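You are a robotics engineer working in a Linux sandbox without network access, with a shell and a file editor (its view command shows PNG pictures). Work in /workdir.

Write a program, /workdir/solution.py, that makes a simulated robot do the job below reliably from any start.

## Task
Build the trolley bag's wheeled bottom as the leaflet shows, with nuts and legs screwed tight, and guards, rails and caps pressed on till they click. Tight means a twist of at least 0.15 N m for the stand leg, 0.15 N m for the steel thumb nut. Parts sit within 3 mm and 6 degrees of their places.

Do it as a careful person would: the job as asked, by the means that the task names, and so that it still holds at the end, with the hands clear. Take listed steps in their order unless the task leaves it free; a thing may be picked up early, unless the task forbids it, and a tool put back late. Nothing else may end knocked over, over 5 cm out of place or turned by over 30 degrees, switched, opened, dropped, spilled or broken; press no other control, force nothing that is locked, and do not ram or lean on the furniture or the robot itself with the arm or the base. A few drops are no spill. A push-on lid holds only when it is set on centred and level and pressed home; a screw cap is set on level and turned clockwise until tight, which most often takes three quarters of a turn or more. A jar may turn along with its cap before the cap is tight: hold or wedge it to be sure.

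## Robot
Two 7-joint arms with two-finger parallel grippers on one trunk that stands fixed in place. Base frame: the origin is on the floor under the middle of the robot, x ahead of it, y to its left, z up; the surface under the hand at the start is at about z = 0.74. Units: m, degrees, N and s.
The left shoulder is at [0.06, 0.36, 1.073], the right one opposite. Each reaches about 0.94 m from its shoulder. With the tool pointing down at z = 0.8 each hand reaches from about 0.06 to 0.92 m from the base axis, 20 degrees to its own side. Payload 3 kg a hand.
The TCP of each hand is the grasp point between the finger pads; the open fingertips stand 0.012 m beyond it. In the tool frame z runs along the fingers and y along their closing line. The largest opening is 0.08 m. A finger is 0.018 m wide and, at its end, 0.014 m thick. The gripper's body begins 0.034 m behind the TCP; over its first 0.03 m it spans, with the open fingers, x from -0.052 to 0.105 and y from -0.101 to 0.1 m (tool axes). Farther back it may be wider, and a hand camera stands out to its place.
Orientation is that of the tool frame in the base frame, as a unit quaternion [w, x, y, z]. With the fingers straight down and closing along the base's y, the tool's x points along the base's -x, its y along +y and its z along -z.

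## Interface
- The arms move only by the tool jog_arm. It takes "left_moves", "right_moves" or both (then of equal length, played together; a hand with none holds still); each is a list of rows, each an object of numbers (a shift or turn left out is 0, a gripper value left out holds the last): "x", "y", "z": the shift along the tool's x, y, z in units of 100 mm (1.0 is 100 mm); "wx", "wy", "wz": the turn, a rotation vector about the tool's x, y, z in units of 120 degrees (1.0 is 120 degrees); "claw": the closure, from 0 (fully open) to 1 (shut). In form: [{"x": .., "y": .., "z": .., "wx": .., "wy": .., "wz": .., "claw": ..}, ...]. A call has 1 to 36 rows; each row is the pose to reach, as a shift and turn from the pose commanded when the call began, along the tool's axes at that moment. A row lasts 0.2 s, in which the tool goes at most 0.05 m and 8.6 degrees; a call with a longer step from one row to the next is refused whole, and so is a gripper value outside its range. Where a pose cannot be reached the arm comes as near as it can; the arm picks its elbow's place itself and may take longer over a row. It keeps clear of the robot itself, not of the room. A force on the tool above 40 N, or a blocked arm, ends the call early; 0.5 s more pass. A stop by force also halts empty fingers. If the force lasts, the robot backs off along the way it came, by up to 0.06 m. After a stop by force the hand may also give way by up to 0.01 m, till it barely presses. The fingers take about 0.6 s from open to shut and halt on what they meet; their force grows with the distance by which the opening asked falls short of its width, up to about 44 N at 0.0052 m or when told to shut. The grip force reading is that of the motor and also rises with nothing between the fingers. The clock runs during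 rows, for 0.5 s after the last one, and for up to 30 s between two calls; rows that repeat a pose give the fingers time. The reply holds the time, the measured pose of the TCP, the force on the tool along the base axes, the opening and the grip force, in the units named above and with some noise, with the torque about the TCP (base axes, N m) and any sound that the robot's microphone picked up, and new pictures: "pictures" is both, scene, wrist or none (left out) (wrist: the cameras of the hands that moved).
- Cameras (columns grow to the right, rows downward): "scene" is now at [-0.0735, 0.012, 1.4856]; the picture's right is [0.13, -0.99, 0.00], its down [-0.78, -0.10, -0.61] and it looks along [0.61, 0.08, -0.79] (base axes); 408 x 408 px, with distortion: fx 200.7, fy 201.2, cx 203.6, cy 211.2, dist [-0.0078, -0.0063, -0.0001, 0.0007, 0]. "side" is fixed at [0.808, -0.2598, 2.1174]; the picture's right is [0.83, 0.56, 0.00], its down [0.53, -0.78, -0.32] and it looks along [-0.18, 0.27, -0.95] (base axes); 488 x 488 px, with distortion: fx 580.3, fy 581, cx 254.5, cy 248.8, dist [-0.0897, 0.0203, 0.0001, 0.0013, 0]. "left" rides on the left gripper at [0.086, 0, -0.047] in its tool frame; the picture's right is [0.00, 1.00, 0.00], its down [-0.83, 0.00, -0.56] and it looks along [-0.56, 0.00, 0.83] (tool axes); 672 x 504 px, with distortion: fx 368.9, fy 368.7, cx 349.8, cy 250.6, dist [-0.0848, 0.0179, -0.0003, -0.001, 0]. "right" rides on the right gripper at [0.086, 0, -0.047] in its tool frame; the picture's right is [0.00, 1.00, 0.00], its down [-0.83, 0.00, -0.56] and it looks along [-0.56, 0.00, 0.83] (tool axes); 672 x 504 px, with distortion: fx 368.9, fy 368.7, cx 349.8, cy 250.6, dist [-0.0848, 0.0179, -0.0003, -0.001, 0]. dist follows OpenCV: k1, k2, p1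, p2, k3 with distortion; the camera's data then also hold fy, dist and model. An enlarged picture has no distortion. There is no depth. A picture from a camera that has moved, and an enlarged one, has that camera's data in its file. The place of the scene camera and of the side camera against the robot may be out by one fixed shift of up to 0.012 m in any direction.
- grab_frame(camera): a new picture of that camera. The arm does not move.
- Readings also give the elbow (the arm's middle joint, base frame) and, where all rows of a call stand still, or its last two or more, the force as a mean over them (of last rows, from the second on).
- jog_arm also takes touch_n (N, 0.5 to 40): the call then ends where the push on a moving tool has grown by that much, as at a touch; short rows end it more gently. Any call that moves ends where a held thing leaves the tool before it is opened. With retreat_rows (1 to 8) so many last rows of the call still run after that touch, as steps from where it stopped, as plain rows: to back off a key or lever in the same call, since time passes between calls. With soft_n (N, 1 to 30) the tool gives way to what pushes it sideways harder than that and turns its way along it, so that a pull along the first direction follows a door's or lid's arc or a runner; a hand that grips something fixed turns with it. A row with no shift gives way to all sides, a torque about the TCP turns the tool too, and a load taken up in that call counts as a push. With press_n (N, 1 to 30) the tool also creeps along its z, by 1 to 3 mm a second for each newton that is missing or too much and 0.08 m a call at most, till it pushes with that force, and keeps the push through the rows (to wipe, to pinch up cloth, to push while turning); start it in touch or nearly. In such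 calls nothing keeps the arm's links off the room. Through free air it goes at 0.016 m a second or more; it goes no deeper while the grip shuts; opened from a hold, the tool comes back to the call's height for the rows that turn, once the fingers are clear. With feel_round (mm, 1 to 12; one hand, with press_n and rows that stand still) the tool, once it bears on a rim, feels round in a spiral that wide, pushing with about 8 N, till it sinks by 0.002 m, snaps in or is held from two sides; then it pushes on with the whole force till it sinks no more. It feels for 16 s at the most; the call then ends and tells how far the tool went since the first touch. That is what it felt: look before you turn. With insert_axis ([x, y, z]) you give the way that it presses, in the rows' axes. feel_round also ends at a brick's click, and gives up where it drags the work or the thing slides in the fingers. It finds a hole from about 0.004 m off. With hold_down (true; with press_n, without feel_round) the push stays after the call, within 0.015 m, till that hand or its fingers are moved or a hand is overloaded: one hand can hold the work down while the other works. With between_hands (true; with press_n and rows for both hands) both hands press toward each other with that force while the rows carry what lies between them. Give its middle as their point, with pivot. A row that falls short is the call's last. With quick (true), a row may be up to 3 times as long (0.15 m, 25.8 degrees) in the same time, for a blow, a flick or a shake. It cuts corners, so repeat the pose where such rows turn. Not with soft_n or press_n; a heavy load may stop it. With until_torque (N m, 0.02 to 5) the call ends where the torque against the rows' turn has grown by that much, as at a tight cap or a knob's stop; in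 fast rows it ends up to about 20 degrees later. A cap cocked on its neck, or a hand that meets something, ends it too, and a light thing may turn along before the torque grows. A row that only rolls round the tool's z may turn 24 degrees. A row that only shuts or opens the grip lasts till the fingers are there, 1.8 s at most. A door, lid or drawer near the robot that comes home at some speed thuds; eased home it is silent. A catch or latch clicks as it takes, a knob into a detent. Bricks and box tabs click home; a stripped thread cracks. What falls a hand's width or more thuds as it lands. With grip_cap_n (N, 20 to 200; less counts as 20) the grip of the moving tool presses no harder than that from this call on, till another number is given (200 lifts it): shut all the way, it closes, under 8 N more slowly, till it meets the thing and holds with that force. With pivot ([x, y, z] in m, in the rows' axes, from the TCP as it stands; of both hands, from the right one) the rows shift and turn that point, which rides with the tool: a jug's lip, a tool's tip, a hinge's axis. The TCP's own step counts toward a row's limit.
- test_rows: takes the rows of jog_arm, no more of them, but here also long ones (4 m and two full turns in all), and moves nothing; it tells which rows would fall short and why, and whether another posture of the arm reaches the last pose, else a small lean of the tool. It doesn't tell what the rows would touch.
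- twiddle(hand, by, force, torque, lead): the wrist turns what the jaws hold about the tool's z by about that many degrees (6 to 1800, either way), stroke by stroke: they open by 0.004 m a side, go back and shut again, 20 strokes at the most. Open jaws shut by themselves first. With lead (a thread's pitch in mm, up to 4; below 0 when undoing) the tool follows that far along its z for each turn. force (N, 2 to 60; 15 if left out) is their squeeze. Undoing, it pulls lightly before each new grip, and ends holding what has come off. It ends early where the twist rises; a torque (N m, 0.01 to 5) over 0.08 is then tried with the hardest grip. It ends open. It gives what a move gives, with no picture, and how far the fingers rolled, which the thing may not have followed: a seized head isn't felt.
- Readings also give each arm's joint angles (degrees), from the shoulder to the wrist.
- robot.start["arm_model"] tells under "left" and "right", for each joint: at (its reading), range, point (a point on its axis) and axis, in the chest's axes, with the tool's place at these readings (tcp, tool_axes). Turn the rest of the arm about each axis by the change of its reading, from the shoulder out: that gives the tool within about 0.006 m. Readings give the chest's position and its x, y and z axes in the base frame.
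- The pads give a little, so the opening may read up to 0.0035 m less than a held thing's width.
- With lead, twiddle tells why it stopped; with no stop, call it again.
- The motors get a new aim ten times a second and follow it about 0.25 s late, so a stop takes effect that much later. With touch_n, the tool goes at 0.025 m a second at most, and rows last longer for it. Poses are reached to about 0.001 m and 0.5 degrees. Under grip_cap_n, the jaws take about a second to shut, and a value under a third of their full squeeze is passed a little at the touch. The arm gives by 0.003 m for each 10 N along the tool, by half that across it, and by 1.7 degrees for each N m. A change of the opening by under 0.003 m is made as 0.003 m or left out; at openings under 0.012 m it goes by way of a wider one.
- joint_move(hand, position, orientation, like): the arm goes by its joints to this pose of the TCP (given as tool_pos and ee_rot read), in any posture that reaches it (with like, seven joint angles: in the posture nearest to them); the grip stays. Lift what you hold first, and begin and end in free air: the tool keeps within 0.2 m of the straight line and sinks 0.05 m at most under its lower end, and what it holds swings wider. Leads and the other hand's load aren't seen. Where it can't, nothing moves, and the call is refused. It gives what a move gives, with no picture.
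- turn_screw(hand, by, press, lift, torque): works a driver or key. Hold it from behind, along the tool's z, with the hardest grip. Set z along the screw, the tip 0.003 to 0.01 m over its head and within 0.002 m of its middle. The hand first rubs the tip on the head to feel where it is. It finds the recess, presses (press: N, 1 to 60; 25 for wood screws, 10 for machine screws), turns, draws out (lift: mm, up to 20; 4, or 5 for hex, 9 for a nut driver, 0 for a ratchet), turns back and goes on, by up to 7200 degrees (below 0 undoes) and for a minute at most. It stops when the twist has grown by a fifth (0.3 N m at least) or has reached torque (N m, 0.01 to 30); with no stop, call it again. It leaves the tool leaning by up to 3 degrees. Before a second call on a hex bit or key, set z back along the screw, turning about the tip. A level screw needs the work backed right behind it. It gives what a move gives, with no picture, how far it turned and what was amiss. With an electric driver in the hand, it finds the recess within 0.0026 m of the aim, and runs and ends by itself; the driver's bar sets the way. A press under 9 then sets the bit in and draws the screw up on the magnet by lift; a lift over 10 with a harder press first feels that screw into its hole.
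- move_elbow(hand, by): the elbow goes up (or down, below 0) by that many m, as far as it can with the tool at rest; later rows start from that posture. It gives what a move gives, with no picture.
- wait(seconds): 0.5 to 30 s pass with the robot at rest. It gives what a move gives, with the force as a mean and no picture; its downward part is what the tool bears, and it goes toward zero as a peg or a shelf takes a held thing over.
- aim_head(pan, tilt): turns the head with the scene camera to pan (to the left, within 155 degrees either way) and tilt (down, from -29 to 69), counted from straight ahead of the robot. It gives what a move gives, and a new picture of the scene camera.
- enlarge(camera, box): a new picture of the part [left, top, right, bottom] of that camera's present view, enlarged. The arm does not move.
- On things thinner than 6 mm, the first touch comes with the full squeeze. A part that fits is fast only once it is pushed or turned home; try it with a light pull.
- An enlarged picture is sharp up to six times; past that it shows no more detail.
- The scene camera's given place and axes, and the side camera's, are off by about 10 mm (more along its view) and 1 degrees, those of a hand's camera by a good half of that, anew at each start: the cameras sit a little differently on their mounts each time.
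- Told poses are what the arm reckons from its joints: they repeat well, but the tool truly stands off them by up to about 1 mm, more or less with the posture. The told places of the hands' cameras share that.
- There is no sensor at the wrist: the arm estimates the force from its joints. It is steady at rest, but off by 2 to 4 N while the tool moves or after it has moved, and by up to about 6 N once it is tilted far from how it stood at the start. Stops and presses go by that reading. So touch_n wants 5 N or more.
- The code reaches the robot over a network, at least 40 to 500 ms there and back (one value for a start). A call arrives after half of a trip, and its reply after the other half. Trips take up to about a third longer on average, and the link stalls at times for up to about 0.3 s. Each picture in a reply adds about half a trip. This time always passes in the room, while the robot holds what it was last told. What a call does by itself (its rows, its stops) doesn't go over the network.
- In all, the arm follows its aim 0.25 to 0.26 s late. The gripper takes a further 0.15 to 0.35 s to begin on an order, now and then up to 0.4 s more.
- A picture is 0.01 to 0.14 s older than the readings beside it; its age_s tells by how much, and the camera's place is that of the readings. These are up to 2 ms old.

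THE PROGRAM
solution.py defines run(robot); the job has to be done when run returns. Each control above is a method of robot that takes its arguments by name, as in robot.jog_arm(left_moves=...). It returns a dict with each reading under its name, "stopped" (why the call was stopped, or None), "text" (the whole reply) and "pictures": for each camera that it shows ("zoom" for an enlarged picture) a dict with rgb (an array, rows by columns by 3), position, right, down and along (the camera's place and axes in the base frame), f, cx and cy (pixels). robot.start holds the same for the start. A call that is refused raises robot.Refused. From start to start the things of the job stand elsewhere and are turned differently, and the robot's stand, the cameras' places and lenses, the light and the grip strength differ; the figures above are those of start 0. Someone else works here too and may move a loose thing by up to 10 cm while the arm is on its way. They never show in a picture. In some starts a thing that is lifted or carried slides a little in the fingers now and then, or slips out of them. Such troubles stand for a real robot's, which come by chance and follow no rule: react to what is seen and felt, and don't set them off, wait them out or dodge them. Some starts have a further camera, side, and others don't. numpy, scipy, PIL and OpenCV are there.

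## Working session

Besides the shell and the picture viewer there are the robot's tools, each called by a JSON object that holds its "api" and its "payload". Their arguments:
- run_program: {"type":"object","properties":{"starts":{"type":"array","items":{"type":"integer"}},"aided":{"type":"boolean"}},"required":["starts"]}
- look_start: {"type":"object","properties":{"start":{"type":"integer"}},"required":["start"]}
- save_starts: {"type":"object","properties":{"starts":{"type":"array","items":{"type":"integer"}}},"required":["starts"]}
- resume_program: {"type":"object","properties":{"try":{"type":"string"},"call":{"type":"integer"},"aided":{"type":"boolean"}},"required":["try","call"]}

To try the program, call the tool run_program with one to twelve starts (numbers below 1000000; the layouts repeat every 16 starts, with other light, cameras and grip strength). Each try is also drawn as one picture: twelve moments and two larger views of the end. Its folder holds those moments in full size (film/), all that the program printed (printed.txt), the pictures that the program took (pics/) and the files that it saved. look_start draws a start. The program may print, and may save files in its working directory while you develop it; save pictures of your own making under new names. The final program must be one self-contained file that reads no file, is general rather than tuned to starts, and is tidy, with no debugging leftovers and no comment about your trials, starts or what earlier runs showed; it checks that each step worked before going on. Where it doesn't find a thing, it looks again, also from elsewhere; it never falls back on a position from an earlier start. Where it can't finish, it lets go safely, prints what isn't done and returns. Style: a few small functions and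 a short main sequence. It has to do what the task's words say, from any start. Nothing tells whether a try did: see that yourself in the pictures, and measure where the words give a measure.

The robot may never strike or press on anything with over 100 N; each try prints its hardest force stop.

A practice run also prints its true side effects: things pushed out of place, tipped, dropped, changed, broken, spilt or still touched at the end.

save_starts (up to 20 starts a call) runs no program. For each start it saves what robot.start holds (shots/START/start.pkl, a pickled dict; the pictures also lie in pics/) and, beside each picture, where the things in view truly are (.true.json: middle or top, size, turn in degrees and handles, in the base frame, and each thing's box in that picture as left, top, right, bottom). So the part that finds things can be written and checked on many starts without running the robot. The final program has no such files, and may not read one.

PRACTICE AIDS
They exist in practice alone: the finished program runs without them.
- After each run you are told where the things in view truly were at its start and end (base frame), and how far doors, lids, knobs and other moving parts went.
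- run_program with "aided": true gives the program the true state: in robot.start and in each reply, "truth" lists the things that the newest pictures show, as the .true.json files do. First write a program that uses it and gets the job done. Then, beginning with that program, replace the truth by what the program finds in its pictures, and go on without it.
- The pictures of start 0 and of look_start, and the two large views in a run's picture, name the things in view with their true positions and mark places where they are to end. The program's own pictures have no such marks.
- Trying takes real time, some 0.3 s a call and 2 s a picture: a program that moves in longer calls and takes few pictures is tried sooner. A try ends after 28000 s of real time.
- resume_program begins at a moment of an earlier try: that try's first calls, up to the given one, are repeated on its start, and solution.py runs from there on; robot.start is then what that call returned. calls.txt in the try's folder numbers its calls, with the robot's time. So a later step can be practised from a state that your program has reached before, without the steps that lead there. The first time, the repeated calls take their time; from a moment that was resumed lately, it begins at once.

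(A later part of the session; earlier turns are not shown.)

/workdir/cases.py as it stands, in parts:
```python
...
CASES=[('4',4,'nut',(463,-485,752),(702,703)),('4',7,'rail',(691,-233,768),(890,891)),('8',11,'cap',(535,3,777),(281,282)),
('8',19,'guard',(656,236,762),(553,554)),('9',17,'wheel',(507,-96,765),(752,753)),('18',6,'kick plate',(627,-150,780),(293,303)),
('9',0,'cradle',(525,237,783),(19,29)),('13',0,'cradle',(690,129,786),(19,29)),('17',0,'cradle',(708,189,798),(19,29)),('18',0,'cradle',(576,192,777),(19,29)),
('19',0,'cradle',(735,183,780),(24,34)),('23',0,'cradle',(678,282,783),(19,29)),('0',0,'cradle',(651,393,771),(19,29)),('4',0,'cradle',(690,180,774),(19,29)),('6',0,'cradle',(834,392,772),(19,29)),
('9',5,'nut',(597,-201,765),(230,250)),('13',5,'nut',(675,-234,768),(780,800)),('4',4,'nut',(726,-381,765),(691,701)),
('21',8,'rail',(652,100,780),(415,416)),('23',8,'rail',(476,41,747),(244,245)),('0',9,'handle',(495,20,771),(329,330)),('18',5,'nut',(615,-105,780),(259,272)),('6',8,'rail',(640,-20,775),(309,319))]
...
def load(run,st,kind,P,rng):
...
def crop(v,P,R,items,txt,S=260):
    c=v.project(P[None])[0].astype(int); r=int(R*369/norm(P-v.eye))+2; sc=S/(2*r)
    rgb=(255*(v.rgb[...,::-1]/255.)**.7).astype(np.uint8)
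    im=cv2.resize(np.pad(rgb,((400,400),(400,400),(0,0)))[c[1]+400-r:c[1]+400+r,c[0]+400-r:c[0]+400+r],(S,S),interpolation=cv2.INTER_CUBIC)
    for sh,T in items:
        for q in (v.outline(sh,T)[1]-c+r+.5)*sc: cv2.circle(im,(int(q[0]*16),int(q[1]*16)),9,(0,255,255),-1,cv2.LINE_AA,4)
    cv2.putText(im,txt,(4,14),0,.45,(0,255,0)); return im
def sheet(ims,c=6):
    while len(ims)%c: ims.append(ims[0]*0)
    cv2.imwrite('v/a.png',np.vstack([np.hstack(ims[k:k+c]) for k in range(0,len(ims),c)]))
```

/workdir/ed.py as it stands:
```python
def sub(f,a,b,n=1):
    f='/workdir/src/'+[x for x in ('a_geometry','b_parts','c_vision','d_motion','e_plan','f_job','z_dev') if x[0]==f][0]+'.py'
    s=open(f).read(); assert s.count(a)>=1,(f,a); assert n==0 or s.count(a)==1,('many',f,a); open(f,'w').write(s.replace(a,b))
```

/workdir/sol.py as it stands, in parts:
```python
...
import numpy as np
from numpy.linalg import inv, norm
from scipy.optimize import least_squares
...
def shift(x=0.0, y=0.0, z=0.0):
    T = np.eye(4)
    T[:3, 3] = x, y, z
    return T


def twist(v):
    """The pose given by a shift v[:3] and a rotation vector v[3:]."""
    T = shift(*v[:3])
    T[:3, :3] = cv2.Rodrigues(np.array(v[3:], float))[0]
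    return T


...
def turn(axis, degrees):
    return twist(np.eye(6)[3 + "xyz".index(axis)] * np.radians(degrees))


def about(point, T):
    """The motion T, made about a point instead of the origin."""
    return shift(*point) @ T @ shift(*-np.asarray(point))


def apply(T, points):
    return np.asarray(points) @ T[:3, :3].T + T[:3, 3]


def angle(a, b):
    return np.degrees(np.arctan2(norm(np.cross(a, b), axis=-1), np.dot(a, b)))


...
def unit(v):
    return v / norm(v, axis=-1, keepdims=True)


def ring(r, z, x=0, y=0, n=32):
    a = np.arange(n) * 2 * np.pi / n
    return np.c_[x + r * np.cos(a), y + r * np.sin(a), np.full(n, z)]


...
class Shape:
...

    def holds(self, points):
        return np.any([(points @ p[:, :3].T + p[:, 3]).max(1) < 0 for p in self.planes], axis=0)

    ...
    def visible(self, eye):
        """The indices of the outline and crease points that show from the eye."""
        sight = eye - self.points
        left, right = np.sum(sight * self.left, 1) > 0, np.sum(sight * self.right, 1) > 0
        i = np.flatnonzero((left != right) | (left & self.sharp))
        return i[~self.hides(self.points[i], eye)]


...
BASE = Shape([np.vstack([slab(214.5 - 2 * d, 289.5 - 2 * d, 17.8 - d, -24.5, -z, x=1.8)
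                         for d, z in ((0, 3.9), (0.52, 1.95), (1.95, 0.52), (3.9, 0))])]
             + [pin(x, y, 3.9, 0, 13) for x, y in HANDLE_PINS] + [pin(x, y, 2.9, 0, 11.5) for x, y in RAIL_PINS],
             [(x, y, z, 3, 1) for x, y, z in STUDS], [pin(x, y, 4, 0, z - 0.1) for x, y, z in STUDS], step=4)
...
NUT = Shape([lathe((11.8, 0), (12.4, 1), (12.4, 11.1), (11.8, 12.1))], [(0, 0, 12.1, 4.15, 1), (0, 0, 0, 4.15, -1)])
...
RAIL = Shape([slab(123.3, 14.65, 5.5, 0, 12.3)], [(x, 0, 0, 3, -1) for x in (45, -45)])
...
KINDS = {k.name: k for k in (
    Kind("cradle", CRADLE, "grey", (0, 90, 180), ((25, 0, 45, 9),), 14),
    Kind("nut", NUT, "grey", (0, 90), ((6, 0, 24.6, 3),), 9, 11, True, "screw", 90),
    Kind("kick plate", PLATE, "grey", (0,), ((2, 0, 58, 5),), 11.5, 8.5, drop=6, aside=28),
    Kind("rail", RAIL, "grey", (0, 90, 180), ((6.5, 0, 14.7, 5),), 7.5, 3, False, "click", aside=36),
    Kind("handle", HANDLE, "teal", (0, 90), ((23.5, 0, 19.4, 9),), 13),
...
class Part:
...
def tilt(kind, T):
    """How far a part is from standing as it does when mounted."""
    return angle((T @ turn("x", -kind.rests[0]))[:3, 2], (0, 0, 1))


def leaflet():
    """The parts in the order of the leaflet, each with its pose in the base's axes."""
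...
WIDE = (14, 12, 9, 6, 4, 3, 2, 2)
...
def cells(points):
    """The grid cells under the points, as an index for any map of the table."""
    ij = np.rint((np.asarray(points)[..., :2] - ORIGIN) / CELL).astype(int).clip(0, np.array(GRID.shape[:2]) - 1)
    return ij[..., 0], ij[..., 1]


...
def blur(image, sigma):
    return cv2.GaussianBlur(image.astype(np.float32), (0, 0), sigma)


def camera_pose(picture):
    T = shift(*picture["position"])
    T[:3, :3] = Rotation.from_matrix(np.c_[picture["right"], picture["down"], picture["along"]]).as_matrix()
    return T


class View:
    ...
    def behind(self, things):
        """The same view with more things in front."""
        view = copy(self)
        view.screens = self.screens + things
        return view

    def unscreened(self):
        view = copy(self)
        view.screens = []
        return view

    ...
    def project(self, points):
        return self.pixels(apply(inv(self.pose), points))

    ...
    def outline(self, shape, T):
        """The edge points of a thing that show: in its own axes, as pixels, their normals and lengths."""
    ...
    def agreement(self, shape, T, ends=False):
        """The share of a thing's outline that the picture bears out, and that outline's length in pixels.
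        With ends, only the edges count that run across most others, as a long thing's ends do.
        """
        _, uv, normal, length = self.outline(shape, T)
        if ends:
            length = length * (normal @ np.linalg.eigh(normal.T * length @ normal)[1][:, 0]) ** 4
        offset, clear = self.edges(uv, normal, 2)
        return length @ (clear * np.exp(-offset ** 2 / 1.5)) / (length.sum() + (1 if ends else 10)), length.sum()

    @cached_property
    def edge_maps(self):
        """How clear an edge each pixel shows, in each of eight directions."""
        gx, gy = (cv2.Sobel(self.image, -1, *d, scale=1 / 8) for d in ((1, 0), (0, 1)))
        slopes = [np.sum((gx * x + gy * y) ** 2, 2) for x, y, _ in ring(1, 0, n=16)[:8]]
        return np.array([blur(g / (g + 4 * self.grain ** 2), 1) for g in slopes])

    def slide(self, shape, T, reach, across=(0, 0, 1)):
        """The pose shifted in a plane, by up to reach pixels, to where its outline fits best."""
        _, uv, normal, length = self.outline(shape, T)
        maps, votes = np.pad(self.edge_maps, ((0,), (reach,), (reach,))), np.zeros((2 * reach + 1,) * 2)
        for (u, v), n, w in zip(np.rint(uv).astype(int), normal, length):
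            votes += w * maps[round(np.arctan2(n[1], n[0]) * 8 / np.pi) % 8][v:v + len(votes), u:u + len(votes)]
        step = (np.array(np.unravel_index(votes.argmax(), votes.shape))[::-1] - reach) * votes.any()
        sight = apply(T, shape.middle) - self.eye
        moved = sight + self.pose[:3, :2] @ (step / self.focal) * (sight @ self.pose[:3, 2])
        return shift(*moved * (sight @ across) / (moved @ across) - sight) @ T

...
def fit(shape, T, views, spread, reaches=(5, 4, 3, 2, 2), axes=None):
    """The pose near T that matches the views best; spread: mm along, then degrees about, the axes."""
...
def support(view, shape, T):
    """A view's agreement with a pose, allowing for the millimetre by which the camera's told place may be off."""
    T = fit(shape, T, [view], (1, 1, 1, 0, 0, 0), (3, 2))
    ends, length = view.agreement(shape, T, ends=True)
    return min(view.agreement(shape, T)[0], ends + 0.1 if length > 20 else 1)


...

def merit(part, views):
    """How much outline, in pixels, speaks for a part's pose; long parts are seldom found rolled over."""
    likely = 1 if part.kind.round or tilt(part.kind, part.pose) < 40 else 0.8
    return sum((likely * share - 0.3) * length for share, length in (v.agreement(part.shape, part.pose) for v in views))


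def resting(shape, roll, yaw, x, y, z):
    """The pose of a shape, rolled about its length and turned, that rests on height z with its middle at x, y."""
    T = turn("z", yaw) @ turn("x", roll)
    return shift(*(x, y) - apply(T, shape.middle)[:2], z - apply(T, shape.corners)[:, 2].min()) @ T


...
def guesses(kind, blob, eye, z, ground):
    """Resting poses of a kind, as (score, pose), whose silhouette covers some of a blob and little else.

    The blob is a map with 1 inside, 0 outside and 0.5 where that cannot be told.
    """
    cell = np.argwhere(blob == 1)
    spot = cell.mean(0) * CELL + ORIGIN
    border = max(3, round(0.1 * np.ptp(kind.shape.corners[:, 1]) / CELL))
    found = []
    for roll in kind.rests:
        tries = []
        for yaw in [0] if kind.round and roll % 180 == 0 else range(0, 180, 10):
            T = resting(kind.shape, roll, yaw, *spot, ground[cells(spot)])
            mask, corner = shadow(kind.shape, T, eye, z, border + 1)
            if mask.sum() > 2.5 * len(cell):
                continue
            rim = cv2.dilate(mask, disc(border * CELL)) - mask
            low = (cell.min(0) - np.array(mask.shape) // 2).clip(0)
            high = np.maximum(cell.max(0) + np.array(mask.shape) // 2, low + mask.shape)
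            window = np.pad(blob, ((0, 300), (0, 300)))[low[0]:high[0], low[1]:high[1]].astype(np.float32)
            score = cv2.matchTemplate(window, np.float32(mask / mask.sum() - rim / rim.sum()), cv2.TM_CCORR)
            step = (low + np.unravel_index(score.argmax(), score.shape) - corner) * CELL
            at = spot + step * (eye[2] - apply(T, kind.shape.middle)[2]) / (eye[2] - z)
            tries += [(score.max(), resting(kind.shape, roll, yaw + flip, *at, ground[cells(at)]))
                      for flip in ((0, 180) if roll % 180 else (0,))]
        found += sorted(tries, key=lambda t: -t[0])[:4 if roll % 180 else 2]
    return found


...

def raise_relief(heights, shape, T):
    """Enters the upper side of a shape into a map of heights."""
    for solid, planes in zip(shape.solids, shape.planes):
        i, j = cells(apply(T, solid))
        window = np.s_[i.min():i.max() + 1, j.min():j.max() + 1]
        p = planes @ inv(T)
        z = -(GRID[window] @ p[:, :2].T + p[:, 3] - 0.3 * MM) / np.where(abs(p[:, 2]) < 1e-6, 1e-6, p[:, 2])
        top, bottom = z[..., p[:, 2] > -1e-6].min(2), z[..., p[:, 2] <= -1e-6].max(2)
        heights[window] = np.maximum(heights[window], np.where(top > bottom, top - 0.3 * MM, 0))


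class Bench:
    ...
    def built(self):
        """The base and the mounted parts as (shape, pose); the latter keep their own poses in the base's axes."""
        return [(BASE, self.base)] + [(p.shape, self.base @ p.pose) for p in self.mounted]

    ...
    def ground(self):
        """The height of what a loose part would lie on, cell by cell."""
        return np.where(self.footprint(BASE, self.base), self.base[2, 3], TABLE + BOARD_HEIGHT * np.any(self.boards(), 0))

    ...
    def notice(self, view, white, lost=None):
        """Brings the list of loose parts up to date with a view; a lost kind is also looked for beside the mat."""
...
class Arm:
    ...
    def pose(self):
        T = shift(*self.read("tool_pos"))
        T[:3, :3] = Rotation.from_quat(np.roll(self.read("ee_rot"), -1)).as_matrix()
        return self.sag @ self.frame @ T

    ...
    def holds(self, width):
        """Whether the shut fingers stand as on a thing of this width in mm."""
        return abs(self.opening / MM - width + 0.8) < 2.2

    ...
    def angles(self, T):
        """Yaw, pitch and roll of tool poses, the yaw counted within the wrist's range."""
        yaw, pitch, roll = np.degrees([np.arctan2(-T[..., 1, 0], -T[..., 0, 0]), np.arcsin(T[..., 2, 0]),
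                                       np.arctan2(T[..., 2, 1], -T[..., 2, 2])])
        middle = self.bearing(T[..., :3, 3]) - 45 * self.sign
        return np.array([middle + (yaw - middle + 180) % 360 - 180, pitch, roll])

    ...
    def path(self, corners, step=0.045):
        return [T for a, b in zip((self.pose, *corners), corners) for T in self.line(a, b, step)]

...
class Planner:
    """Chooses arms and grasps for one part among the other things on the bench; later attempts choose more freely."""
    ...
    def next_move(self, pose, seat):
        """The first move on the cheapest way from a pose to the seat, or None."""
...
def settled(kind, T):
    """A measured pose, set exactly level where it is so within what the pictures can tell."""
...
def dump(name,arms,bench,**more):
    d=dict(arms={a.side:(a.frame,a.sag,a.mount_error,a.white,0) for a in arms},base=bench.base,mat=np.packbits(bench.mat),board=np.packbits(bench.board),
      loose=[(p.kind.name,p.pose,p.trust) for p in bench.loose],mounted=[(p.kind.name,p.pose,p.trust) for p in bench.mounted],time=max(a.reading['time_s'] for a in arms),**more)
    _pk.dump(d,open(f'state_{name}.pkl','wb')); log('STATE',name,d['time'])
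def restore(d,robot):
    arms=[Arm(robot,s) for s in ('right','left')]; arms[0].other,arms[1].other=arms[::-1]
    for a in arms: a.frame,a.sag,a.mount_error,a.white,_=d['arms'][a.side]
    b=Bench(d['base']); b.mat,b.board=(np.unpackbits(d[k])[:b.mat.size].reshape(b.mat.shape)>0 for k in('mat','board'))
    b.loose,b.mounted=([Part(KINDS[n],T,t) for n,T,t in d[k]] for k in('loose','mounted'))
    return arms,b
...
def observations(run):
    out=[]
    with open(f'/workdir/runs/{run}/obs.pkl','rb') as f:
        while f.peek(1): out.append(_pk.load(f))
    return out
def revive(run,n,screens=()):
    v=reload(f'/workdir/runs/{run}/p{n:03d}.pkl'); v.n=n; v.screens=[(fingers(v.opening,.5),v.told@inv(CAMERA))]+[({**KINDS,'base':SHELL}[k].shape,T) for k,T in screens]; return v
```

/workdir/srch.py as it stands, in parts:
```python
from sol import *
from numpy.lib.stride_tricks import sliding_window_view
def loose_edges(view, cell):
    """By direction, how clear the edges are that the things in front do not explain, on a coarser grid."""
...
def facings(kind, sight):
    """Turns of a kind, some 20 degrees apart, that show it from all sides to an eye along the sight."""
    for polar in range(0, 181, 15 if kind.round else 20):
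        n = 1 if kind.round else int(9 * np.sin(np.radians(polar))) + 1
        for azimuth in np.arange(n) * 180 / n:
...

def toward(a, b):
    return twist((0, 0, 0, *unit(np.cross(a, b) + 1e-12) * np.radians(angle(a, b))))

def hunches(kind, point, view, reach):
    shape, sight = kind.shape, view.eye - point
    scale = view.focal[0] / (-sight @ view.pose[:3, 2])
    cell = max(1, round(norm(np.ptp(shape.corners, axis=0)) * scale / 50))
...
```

View /workdir/v/a.png

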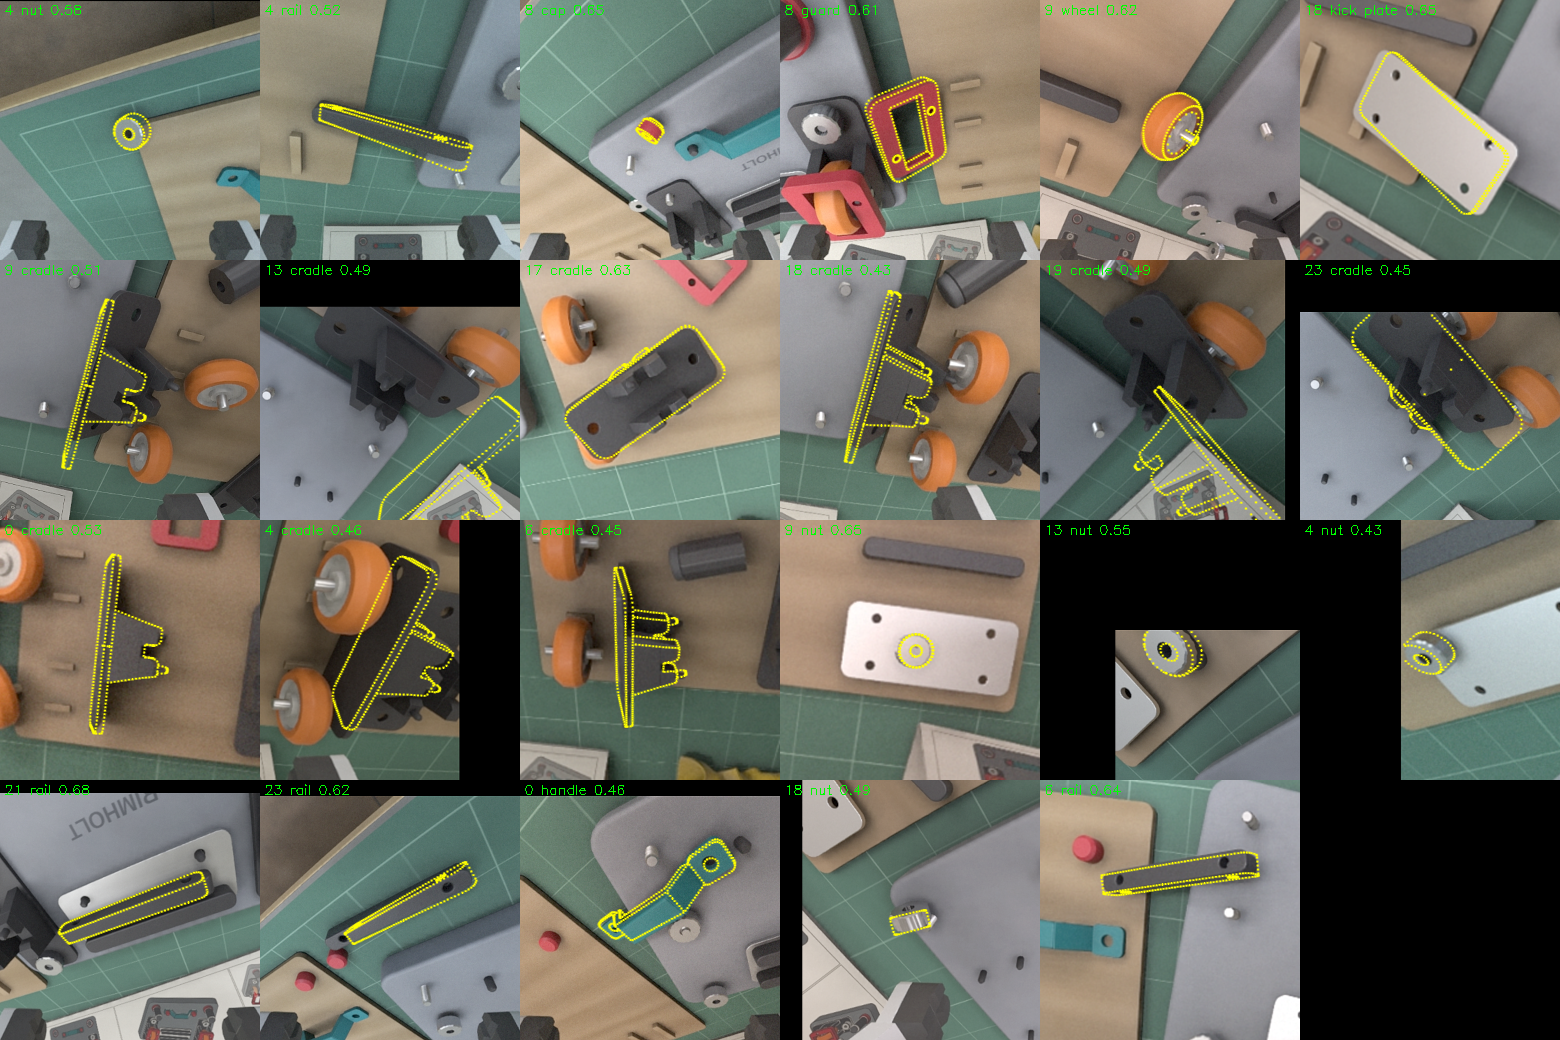

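```bash
cd /workdir; cat >> srch.py <<'E'

def search(kind, point, views, reach, N=25):
    shape, parts = kind.shape, []
    for view, other in (views[:2], views[1::-1]):
        bare = view.unscreened()
        poses = [fit(shape, T, [bare], (5, 5, 15, 10, 10, 10), WIDE[1:6]) for _, T in hunches(kind, point, view, reach)[:4*N]]
        for T in sorted(poses, key=lambda T: -merit(Part(kind, T), [bare]))[:N//3]:
            sight = T[:3, 3] - view.eye
            T = other.slide(shape, T, 40, np.cross(sight, np.cross(sight, T[:3, 3] - other.eye)))
            parts.append(Part(kind, fit(shape, T, views, (5, 5, 8, 10, 10, 10), WIDE)))
    return sorted(parts, key=lambda p: -merit(p, views))
E
cat > t54.py <<'E'
from cases import *
from srch import *
import sys,time
rng=np.random.default_rng(0); ims=[]
for k,c in enumerate(CASES):
    d=rng.uniform(-.03,.03,2)
    if sys.argv[1:] and str(k) not in sys.argv[1:]: continue
    arms,b,kind,P,vs=load(*c); p0=P+(*d,0); p0[2]=.772
    things=b.built()+[(p.shape,p.pose) for p in b.loose if p.kind is not kind or norm(p.middle-P)>.05]
    vs=[v.behind([(s,T) for s,T in things if s is BASE or norm(T[:3,3]-P)<.16]) for v in vs]; t=time.time()
    H=search(kind,p0,vs,.06); p=H[0]
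    print(k,c[:3],[v.n for v in vs],round(time.time()-t,1),((p.middle-P)*1e3).round(),round(tilt(kind,p.pose)),[round(support(v,p.shape,p.pose),2) for v in vs],[f'{merit(q,vs):.0f}/{norm(q.middle-P)*1e3:.0f}' for q in H[:6]],flush=True)
    ims.append(crop(vs[0].unscreened(),P,max(.04,np.ptp(kind.shape.corners)*.7),[(kind.shape,p.pose)],f'{k} {c[2]}'))
sheet(ims)
E
python3 t54.py
```

```text
0 ('4', 4, 'nut') [703, 702] 4.8 [ 2.  0. -1.] 30 [0.62, 0.67] ['221/2', '221/2', '219/2', '219/2', '219/2', '219/2']
1 ('4', 7, 'rail') [891, 890] 4.5 [-0.  0.  0.] 12 [0.74, 0.6] ['534/0', '534/0', '531/0', '530/0', '530/0', '527/0']
2 ('8', 11, 'cap') [282, 281] 5.1 [ 1.  0. -2.] 127 [0.78, 0.75] ['210/2', '209/2', '209/2', '208/2', '208/2', '207/2']
3 ('8', 19, 'guard') [554, 553] 6.3 [1. 0. 2.] 28 [0.79, 0.81] ['1136/2', '1135/2', '1134/2', '1133/2', '1131/2', '1131/2']
4 ('9', 17, 'wheel') [753, 752] 4.1 [-3. -1. -1.] 41 [0.77, 0.77] ['528/3', '523/3', '521/3', '520/3', '516/3', '515/3']
5 ('18', 6, 'kick plate') [300, 301] 4.5 [ 0.  0. -1.] 20 [0.77, 0.95] ['607/1', '606/1', '605/1', '605/1', '605/1', '603/1']
6 ('9', 0, 'cradle') [20, 19] 7.1 [-1.  1. -1.] 33 [0.73, 0.69] ['1279/1', '1278/1', '1277/1', '1276/1', '1276/1', '1276/1']
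7 ('13', 0, 'cradle') [21, 20] 7.3 [-2.  3. -2.] 43 [0.62, 0.59] ['631/4', '215/48', '53/38', '-41/63', '-47/60', '-49/47']
8 ('17', 0, 'cradle') [23, 24] 8.3 [ 2. -0. -0.] 27 [0.79, 0.7] ['879/2', '879/2', '879/2', '878/2', '878/2', '878/2']
9 ('18', 0, 'cradle') [20, 19] 7.3 [-2.  1. -0.] 46 [0.61, 0.51] ['386/2', '384/2', '382/2', '382/2', '382/2', '161/3']
10 ('19', 0, 'cradle') [26, 25] 6.7 [-1. -2.  1.] 53 [0.54, 0.52] ['384/3', '382/3', '380/3', '80/98', '-11/101', '-58/102']
11 ('23', 0, 'cradle') [21, 20] 7.0 [1. 0. 0.] 49 [0.58, 0.6] ['603/1', '597/1', '82/29', '-25/29', '-26/29', '-67/113']
12 ('0', 0, 'cradle') [23, 24] 7.1 [-2.  2. -1.] 95 [0.63, 0.6] ['269/2', '267/2', '267/2', '266/2', '266/2', '266/2']
13 ('4', 0, 'cradle') [20, 23] 7.6 [26. 45. -2.] 0 [0.52, 0.66] ['548/52', '548/52', '548/52', '547/52', '434/2', '432/2']
14 ('6', 0, 'cradle') [23, 22] 8.0 [-3.  1.  1.] 95 [0.64, 0.76] ['369/3', '369/3', '368/3', '368/3', '368/3', '368/3']
15 ('9', 5, 'nut') [235, 234] 3.6 [-1.  1. -1.] 5 [0.7, 0.59] ['118/2', '115/2', '114/2', '108/1', '105/1', '103/2']
16 ('13', 5, 'nut') [781, 796] 3.9 [-0.  0. -0.] 2 [0.79, 0.76] ['276/0', '274/0', '274/0', '270/0', '266/0', '266/0']
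17 ('4', 4, 'nut') [693, 695] 4.0 [ 4. -9. -6.] 172 [0.55, 0.35] ['59/12', '58/12', '58/12', '58/11', '58/11', '57/12']
18 ('21', 8, 'rail') [416, 415] 4.6 [-0.  1. -1.] 1 [0.5, 0.57] ['604/1', '602/1', '601/1', '601/1', '600/1', '600/1']
19 ('23', 8, 'rail') [245, 244] 4.7 [ 1.  0. -2.] 1 [0.73, 0.55] ['512/2', '509/2', '462/65', '361/62', '359/61', '355/33']
20 ('0', 9, 'handle') [330, 329] 5.4 [1. 0. 0.] 16 [0.67, 0.7] ['770/1', '770/1', '769/1', '768/1', '768/1', '768/1']
21 ('18', 5, 'nut') [262, 263] 4.0 [2. 4. 0.] 90 [0.68, 0.62] ['160/4', '81/7', '74/7', '71/7', '62/7', '45/7']
22 ('6', 8, 'rail') [309, 319] 5.0 [-26.  -0.  -2.] 18 [0.81, 0.63] ['368/26', '368/26', '368/26', '368/26', '367/26', '367/26']
```

View /workdir/v/a.png

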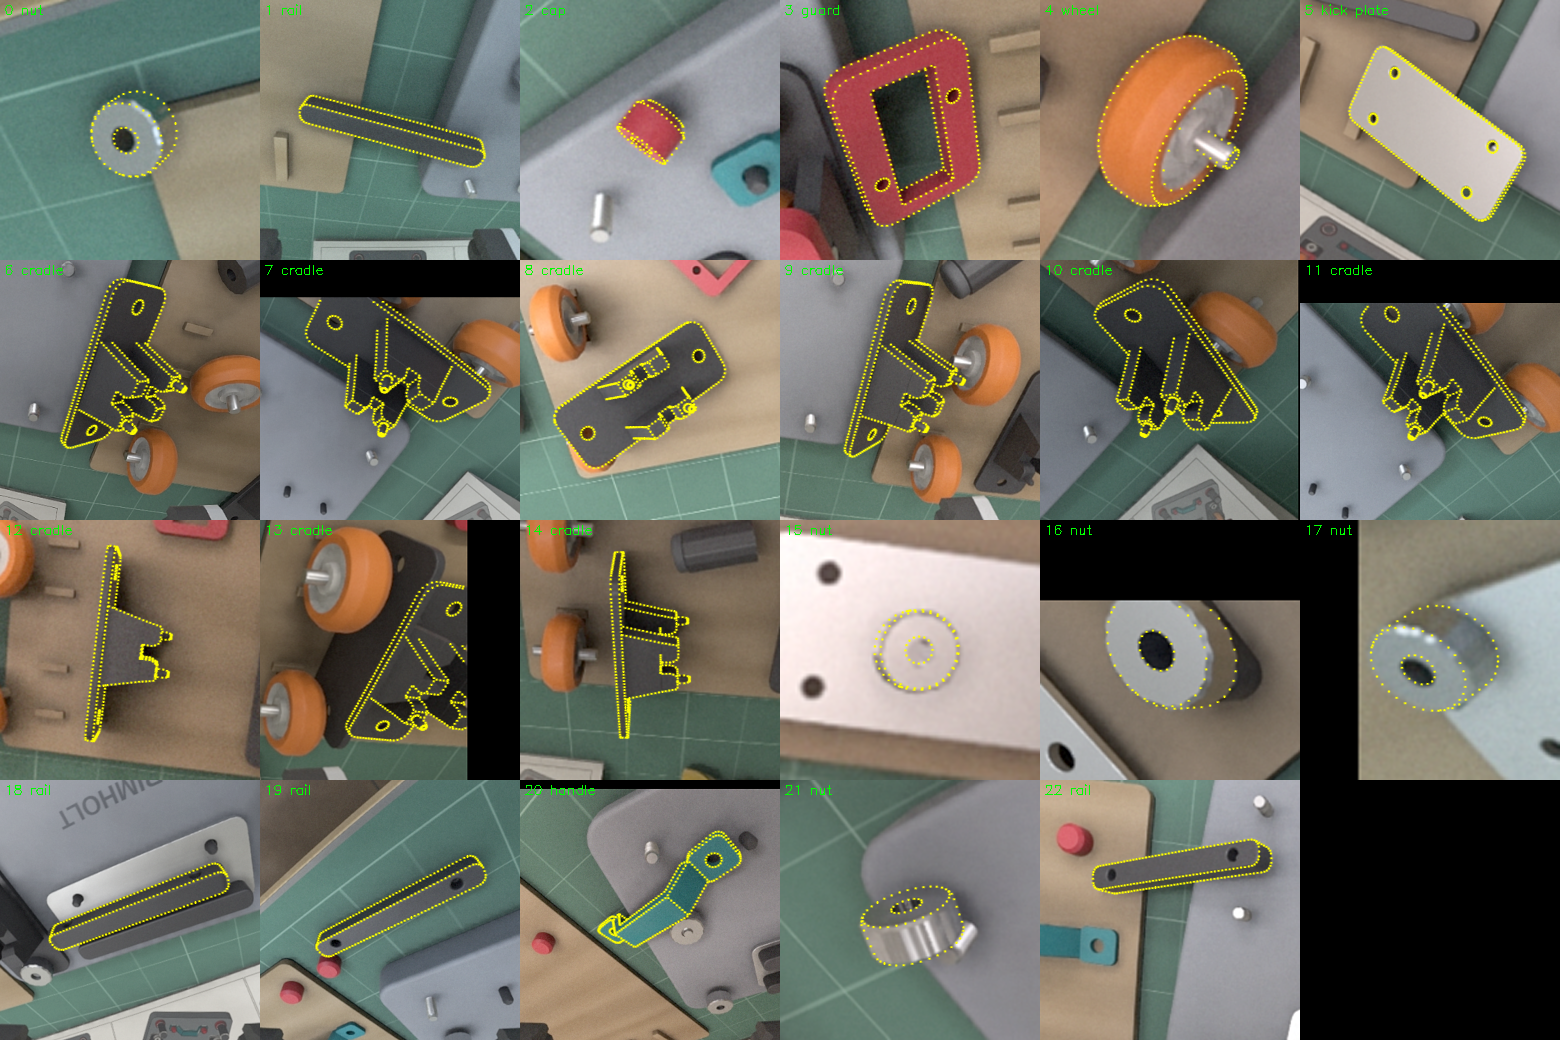

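```bash
cd /workdir; cat > t55.py <<'E'
# store found poses for planner tests
from cases import *
from srch import *
import sys,time
out=[]
more=[('8',5,'nut',(636,-93,746),(156,157)),('9',6,'kick plate',(619,76,742),(306,307)),('0',18,'guard',(615,248,778),(659,660)),('23',19,'guard',(657,73,776),(545,546)),('19',13,'collar',(620,-33,784),(419,420)),('18',14,'leg',(524,-34,782),(454,455))]
for k,c in enumerate(CASES+more):
    if k in (17,): continue
    arms,b,kind,P,vs=load(*c)
    if k==22: P=P+(-.026,0,0)
    for v in vs[::-1]: b.notice(v,v.p['white'])
    b.loose=[p for p in b.loose if norm(p.middle-P)>.03 and p.trust>.55]
    vs=[v.behind([(s,T) for s,T in b.things() if s is BASE or norm(T[:3,3]-P)<.16]) for v in vs]
    p=search(kind,P,vs,.015,12)[0]
    out.append((k,c,b.base,[(q.kind.name,q.pose) for q in b.loose],p.pose)); print(k,((p.middle-P)*1e3).round(),end='; ',flush=True)
pickle.dump(out,open('poses.pkl','wb'))
E
python3 t55.py; cat > t56.py <<'E'
from cases import *
import sys,time
L=[]; sol.log=lambda *a:L.append(a)
def setup(e):
    k,c,base,loose,T=e; arms,b=restore(pickle.load(open(f'runs/025_start{c[0]}/state_{c[1]}.pkl','rb')),R); b.base=base
    b.loose=[Part(KINDS[n],S) for n,S in loose]; kind=KINDS[c[2]]
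    if k in (19,22): T=T@about(RAIL.middle,turn('x',180))
    if kind.name=='nut' and T[2,2]<0: T=T@about(NUT.middle,turn('x',180))
    p=Part(kind,settled(kind,T)); b.loose.append(p); return arms,b,p,leaflet()[c[1]]
if __name__=='__main__':
  for e in pickle.load(open('poses.pkl','rb')):
    if sys.argv[1:] and str(e[0]) not in sys.argv[1:]: continue
    arms,b,p,seat=setup(e); t=time.time(); L.clear()
    m=Planner(arms,b,p).next_move(p.pose,b.base@seat.pose)
    print(e[0],e[1][:3],'tilt',round(tilt(p.kind,p.pose)),*L[-1][1:8],*((m.arm.side[0],m.final,m.grasp.width,m.arm.angles(p.pose@m.spin@m.grasp.tool).round(),round(tilt(p.kind,m.goal)),(m.goal[:3,3]*1e3).round()) if m else ()),round(time.time()-t),flush=True)
E
python3 t56.py
```

```text
0 [ 2.  0. -1.]; 1 [-0.  0.  0.]; 2 [ 1.  0. -2.]; 3 [1. 0. 2.]; 4 [-3. -1. -1.]; 5 [ 0.  0. -1.]; 6 [-1.  1. -1.]; 7 [-2.  3. -2.]; 8 [ 2. -0.  0.]; 9 [-2.  1. -0.]; 10 [-1. -2.  1.]; 11 [1. 0. 0.]; 12 [-2.  2. -1.]; 13 [-1.  2. -0.]; 14 [-3.  1.  1.]; 15 [-0.  1. -2.]; 16 [-0.  0. -0.]; 18 [-0.  1. -1.]; 19 [ 1.  0. -2.]; 20 [1. 0. 0.]; 21 [2. 4. 0.]; 22 [ 0. -0. -2.]; 23 [-0.  0. -2.]; 24 [ 0.  0. -1.]; 25 [ 0.  0. -0.]; 26 [ 0. -0.  0.]; 27 [-0.  0.  0.]; 28 [ 0.  0. -0.]; 0 ('4', 4, 'nut') tilt 30 4.4 direct 4.4 start 0.5 finish 1.9 r True 24.6 [ 43. -30.   0.] 0 [  87. -108.    5.] 0
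1 ('4', 7, 'rail') tilt 12 2.0 direct 2.0 start 0.8 finish 0.6 r True 14.7 [ 91. -12.  -1.] 0 [80.  0.  4.] 1
2 ('8', 11, 'cap') tilt 127 34.4 direct inf start 2.3 finish 0.4 l False 18.8 [-80. -18.  12.] 90 [-1. -3.  9.] 3
3 ('8', 19, 'guard') tilt 28 12.0 direct 12.0 start 4.8 finish 0.3 l True 72 [-92. -28.   0.] 0 [  37. -108.   42.] 0
4 ('9', 17, 'wheel') tilt 38 16.7 direct 16.7 start 4.8 finish 0.3 l True 54 [-70.   8.  -0.] 0 [  37. -108.   35.] 2
5 ('18', 6, 'kick plate') tilt 20 2.3 direct 2.3 start 0.6 finish 0.5 r True 58 [ 88. -20.  -0.] 0 [62.  0.  0.] 1
6 ('9', 0, 'cradle') tilt 33 9.3 direct 9.3 start 6.8 finish 0.2 l True 45 [  6.  -9. -34.] 0 [ 37. 108.   0.] 0
7 ('13', 0, 'cradle') tilt 43 inf direct inf start inf finish 0.2 0
8 ('17', 0, 'cradle') tilt 27 13.3 direct 13.3 start 7.1 finish 0.2 l True 45 [-72.  -7.   1.] 0 [ 37. 108.   0.] 0
9 ('18', 0, 'cradle') tilt 46 inf direct inf start inf finish 0.2 0
10 ('19', 0, 'cradle') tilt 53 inf direct inf start inf finish 0.2 0
11 ('23', 0, 'cradle') tilt 49 inf direct inf start inf finish 0.1 0
12 ('0', 0, 'cradle') tilt 95 inf direct inf start inf finish 0.1 0
13 ('4', 0, 'cradle') tilt 90 inf direct inf start inf finish 0.2 0
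14 ('6', 0, 'cradle') tilt 95 inf direct inf start inf finish 0.1 0
15 ('9', 5, 'nut') tilt 0 1.9 direct 1.9 start 0.0 finish 1.9 r True 24.6 [19. -0.  0.] 0 [ -13. -108.    5.] 0
16 ('13', 5, 'nut') tilt 0 1.9 direct 1.9 start 0.0 finish 1.9 r True 24.6 [13. -0.  0.] 0 [ -13. -108.    5.] 0
18 ('21', 8, 'rail') tilt 0 inf direct inf start inf finish 1.9 1
19 ('23', 8, 'rail') tilt 179 inf direct inf start inf finish 2.1 1
20 ('0', 9, 'handle') tilt 16 16.3 direct 16.3 start 9.0 finish 0.2 r True 19.4 [100. -26.  -1.] 0 [-58.   0.   0.] 0
21 ('18', 5, 'nut') tilt 89 20.6 direct inf start 0.4 finish 1.9 r False 24.6 [70. 49. -0.] 0 [-50. 126.   0.] 2
22 ('6', 8, 'rail') tilt 162 inf direct inf start inf finish 2.1 1
23 ('8', 5, 'nut') tilt 0 inf direct inf start inf finish 5.5 0
24 ('9', 6, 'kick plate') tilt 0 inf direct inf start inf finish 17.9 1
25 ('0', 18, 'guard') tilt 0 inf direct inf start inf finish 0.1 0
26 ('23', 19, 'guard') tilt 6 inf direct inf start inf finish 0.2 1
27 ('19', 13, 'collar') tilt 90 19.8 direct 19.8 start 0.9 finish 0.0 l True 35.4 [-121.   50.   -0.] 0 [ -76. -108.    0.] 2
28 ('18', 14, 'leg') tilt 93 21.6 direct inf start 0.2 finish 1.9 r False 26.6 [135. -33.   0.] 0 [ -42. -126.    0.] 2
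```

```bash
cd /workdir; cat > t57.py <<'E'
from cases import *
import glob,os
def m(shape,T,views): return sum((s-.3)*l for s,l in (v.agreement(shape,T) for v in views))
rows={}
for run in [os.path.basename(r) for r in sorted(glob.glob('runs/024_*'))]+['025_start23','025_start21']:
    for what,name,pose,vs in observations(run):
        if what=='measure' and name in('rail','guard') and len(vs)==2:
            sh=KINDS[name].shape; views=[revive(run,n,s) for n,s in vs]
            if min(support(v,sh,pose) for v in views)<.42: continue
            T0=pose
            if T0[2,2]<.7: T0=max((pose@about(sh.middle,turn('x',r)) for r in (90,180,270)),key=lambda T:T[2,2])
            F=[fit(sh,T0@about(sh.middle,turn('x',r)),views,(3,3,3,5,5,5),WIDE[2:]) for r in (0,180,90,270)[:4 if name=='rail' else 2]]
            M=[m(sh,T,views) for T in F]; same=m(sh,F[0]@about(sh.middle,turn('x',180)),views)
            rows.setdefault(name,[]).append((run[-2:],vs[0][0],round(M[0]),[round(x/M[0],2) for x in M[1:]],round(same/M[0],2)))
for k,v in rows.items():
    print(k,len(v))
    for r in sorted(v,key=lambda r:-max(r[3]))[:14]: print('  ',r)
E
python3 t57.py
```

```text
rail 47
   ('23', 280, 188, [1.28, 2.18, 2.33], 1.07)
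   ('21', 460, 598, [0.93, 1.13, 1.12], 0.94)
   ('21', 475, 605, [0.94, 1.13, 1.12], 0.94)
   ('21', 415, 601, [0.93, 1.1, 1.08], 0.94)
   ('23', 310, 523, [1.05, 0.72, 0.7], 1.04)
   ('23', 278, 559, [1.04, 0.68, 0.65], 1.04)
   ('23', 240, 779, [1.02, 0.68, 0.72], 1.02)
   ('38', 191, 1027, [0.97, 0.47, 0.49], 0.97)
   ('38', 213, 1034, [0.97, 0.67, 0.69], 0.97)
   ('32', 129, 919, [0.96, 0.74, 0.75], 0.96)
   ('33', 142, 828, [0.96, 0.31, 0.32], 0.96)
   ('33', 147, 828, [0.96, 0.29, 0.3], 0.96)
   ('34', 141, 849, [0.96, 0.42, 0.43], 0.96)
   ('34', 146, 901, [0.96, 0.4, 0.41], 0.96)
guard 39
   ('23', 575, 968, [1.14], 1.14)
   ('23', 560, 978, [1.13], 1.13)
   ('23', 605, 1027, [1.13], 1.13)
   ('23', 545, 1088, [1.12], 1.12)
   ('23', 590, 1097, [1.12], 1.12)
   ('33', 264, 1370, [0.91], 0.91)
   ('36', 325, 1452, [0.91], 0.91)
   ('38', 328, 1403, [0.91], 0.91)
   ('32', 227, 1258, [0.9], 0.9)
   ('32', 241, 1217, [0.9], 0.9)
   ('34', 311, 1224, [0.9], 0.9)
   ('34', 316, 1198, [0.9], 0.9)
   ('36', 318, 1264, [0.9], 0.9)
   ('36', 323, 1259, [0.9], 0.9)
```

```bash
cd /workdir; cp -r src src_025; python3 - <<'E'
from ed import sub
# ---- geometry
sub('a','''def ring(r, z''','''def toward(a, b):
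    """The shortest turn from one direction to another."""
    return twist((0, 0, 0, *unit(np.cross(a, b) + 1e-12) * np.radians(angle(a, b))))


def ring(r, z''')
sub('a','''    def holds(self, points):
        return np.any([(points @ p[:, :3].T + p[:, 3]).max(1) < 0 for p in self.planes], axis=0)''','''    def holds(self, points, depth=0):
        return np.any([(points @ p[:, :3].T + p[:, 3]).max(1) < -depth for p in self.planes], axis=0)''')
sub('a','from numpy.linalg import','from numpy.lib.stride_tricks import sliding_window_view\nfrom numpy.linalg import')
# ---- vision
sub('c','''    @cached_property
    def edge_maps(self):
        """How clear an edge each pixel shows, in each of eight directions."""
        gx, gy = (cv2.Sobel(self.image, -1, *d, scale=1 / 8) for d in ((1, 0), (0, 1)))
        slopes = [np.sum((gx * x + gy * y) ** 2, 2) for x, y, _ in ring(1, 0, n=16)[:8]]
        return np.array([blur(g / (g + 4 * self.grain ** 2), 1) for g in slopes])
''','''    def slopes(self):
        """The square of the picture's slope at each pixel, in each of eight directions."""
        gx, gy = (cv2.Sobel(self.image, -1, *d, scale=1 / 8) for d in ((1, 0), (0, 1)))
        return np.float32([np.sum((gx * x + gy * y) ** 2, 2) for x, y, _ in ring(1, 0, n=16)[:8]])

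    @cached_property
    def edge_maps(self):
        """How clear an edge each pixel shows, by direction."""
        return np.array([blur(g / (g + 4 * self.grain ** 2), 1) for g in self.slopes()])

    def unexplained_edges(self, cell):
        """Coarser edge maps, in cells of so many pixels, that leave out the edges of the known things."""
        slopes = self.slopes()
        top = slopes.max(0) + 1e-9
        clear = top / (top + self.grain ** 2)
        for shape, T in self.screens:
            _, uv, normal, length = self.unscreened().outline(shape, T)
            half = normal[:, ::-1] * (1, -1) * length[:, None] / 2
            cv2.polylines(clear, np.rint(np.stack([uv - half, uv + half], 1)).astype(np.int32), False, 0, 5)
        spread = np.ones((2 * cell + 1,) * 2)
        maps = [blur(cv2.dilate(clear * (g / top) ** 3, spread), 0.7 * cell)[::cell, ::cell] for g in slopes]
        return maps - 0.5 * np.mean(maps, 0)
''')
sub('c','''        for (u, v), n, w in zip(np.rint(uv).astype(int), normal, length):
            votes += w * maps[round(np.arctan2(n[1], n[0]) * 8 / np.pi) % 8][v:v + len(votes), u:u + len(votes)]''','''        for (u, v), k, w in zip(np.rint(uv).astype(int), octant(normal), length):
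            votes += w * maps[k, v:v + len(votes), u:u + len(votes)]''')
sub('c','''def camera_pose(picture):''','''def octant(normals):
    """Which of the eight directions of the edge maps lies nearest to each normal."""
    return np.rint(np.arctan2(normals[:, 1], normals[:, 0]) * 8 / np.pi).astype(int) % 8


def camera_pose(picture):''')
sub('c','''def merit(part, views):
    """How much outline, in pixels, speaks for a part's pose; long parts are seldom found rolled over."""
    likely = 1 if part.kind.round or tilt(part.kind, part.pose) < 40 else 0.8
''','''def merit(part, views):
    """How much outline, in pixels, speaks for a part's pose. One view alone seldom shows a long part to be rolled over."""
    likely = 1 if len(views) > 1 or part.kind.round or tilt(part.kind, part.pose) < 40 else 0.8
''')
sub('c','''        for yaw in [0] if kind.round and roll % 180 == 0 else range(0, 180, 10):''','''        for yaw in range(0, 360 if roll % 180 else 1 if kind.round else 180, 10):''')
sub('c','''            tries += [(score.max(), resting(kind.shape, roll, yaw + flip, *at, ground[cells(at)]))
                      for flip in ((0, 180) if roll % 180 else (0,))]''','''            tries.append((score.max(), resting(kind.shape, roll, yaw, *at, ground[cells(at)])))''')
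sub('c','''def raise_relief(''','''def facings(kind):
    """Turns, some 20 degrees apart, that show a kind from all its sides."""
    for polar in range(0, 181, 15 if kind.round else 20):
        n = 1 if kind.round else int(9 * np.sin(np.radians(polar))) + 1
        yield from (turn("x", polar) @ turn("z", k * 180 / n) for k in range(n))


def hunches(kind, point, view, reach):
    """Rough poses, turned in any way and within reach of a point, ranked by the unexplained edges along them."""
    shape, sight, found = kind.shape, point - view.eye, []
    scale = view.focal[0] / (sight @ view.pose[:3, 2])
    cell = max(2, round(norm(np.ptp(shape.corners, axis=0)) * scale / 50))
    n = round(reach * scale / cell)
    windows = sliding_window_view(np.pad(view.unexplained_edges(cell), ((0,), (n,), (n,))), (2 * n + 1,) * 2, (1, 2))
    for facing in facings(kind):
        i = shape.visible(shape.middle + norm(sight) * facing[2, :3])
        i = i[np.linspace(0, len(i) - 1, 100).astype(int)]
        for spin in range(0, 360, 10):
            T = shift(*point) @ toward((0, 0, -1), sight) @ turn("z", spin) @ facing @ shift(*-shape.middle)
            uv = view.project(apply(T, shape.points[i]))
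            normal = (view.project(apply(T, shape.points[i] + shape.spans[i])) - uv)[:, ::-1] * (-1, 1)
            u, v = np.rint(uv / cell).astype(int).clip(0, np.array(windows.shape[2:0:-1]) - 1).T
            length = np.float32(norm(normal, axis=1))
            votes = np.tensordot(length / length.sum(), windows[octant(normal), v, u], 1)
            step = (np.array(np.unravel_index(votes.argmax(), votes.shape))[::-1] - n) * cell / scale
            found.append((votes.max(), about(view.eye, toward(sight, sight + view.pose[:3, :2] @ step)) @ T))
    return [T for _, T in sorted(found, key=lambda f: -f[0])]


def search(kind, point, views, reach):
    """Poses, turned in any way, at which two views may show a part of this kind within reach of a point."""
    for view, other in (views[:2], views[1::-1]):
        bare = view.unscreened()
        poses = [fit(kind.shape, T, [bare], (5, 5, 15, 10, 10, 10), WIDE[1:6])
                 for T in hunches(kind, point, view, reach)[:120]]
        for T in sorted(poses, key=lambda T: -bare.agreement(kind.shape, T, weighed=True))[:8]:
            sight = T[:3, 3] - view.eye
            T = other.slide(kind.shape, T, 40, np.cross(sight, np.cross(sight, T[:3, 3] - other.eye)))
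            yield fit(kind.shape, T, views, (5, 5, 8, 10, 10, 10), WIDE)


def raise_relief(''')
sub('c','''sorted(poses, key=lambda T: -bare.agreement(kind.shape, T, weighed=True))''','''sorted(poses, key=lambda T: -merit(Part(kind, T), [bare, bare]))''')
E
grep -n "stray\|\.lean\|\.aside\|\.holds\b" src/*.py
```

```text
src/a_geometry.py:152:        return (self.holds(points + across) | self.holds(points - across)) & ~self.holds(
src/c_vision.py:493:    def notice_stray(self, seat, views):
src/c_vision.py:500:        log("stray", seat.kind.name, ((pose - place)[:3, 3] * 1e3).round(1), round(share, 2))  #DEV
src/e_plan.py:33:    leans = range(-min(kind.lean, 170), kind.lean + 1, 10)
src/e_plan.py:34:    rolls = (0, 3, -3) if kind.lean < 90 and not kind.round else (0,)
src/e_plan.py:35:    offsets = sorted({0, kind.aside, -kind.aside})
src/e_plan.py:36:    for (n, (z, yaw, width, over)), lean, roll, x in product(enumerate(kind.holds), leans, rolls, offsets):
src/e_plan.py:106:        for spot, roll in product(SPOTS, self.kind.rests[:3 if self.kind.lean > 60 else 1]):
src/f_job.py:201:    if not arm.holds(width):
src/f_job.py:417:        bench.notice_stray(seat, views)
```

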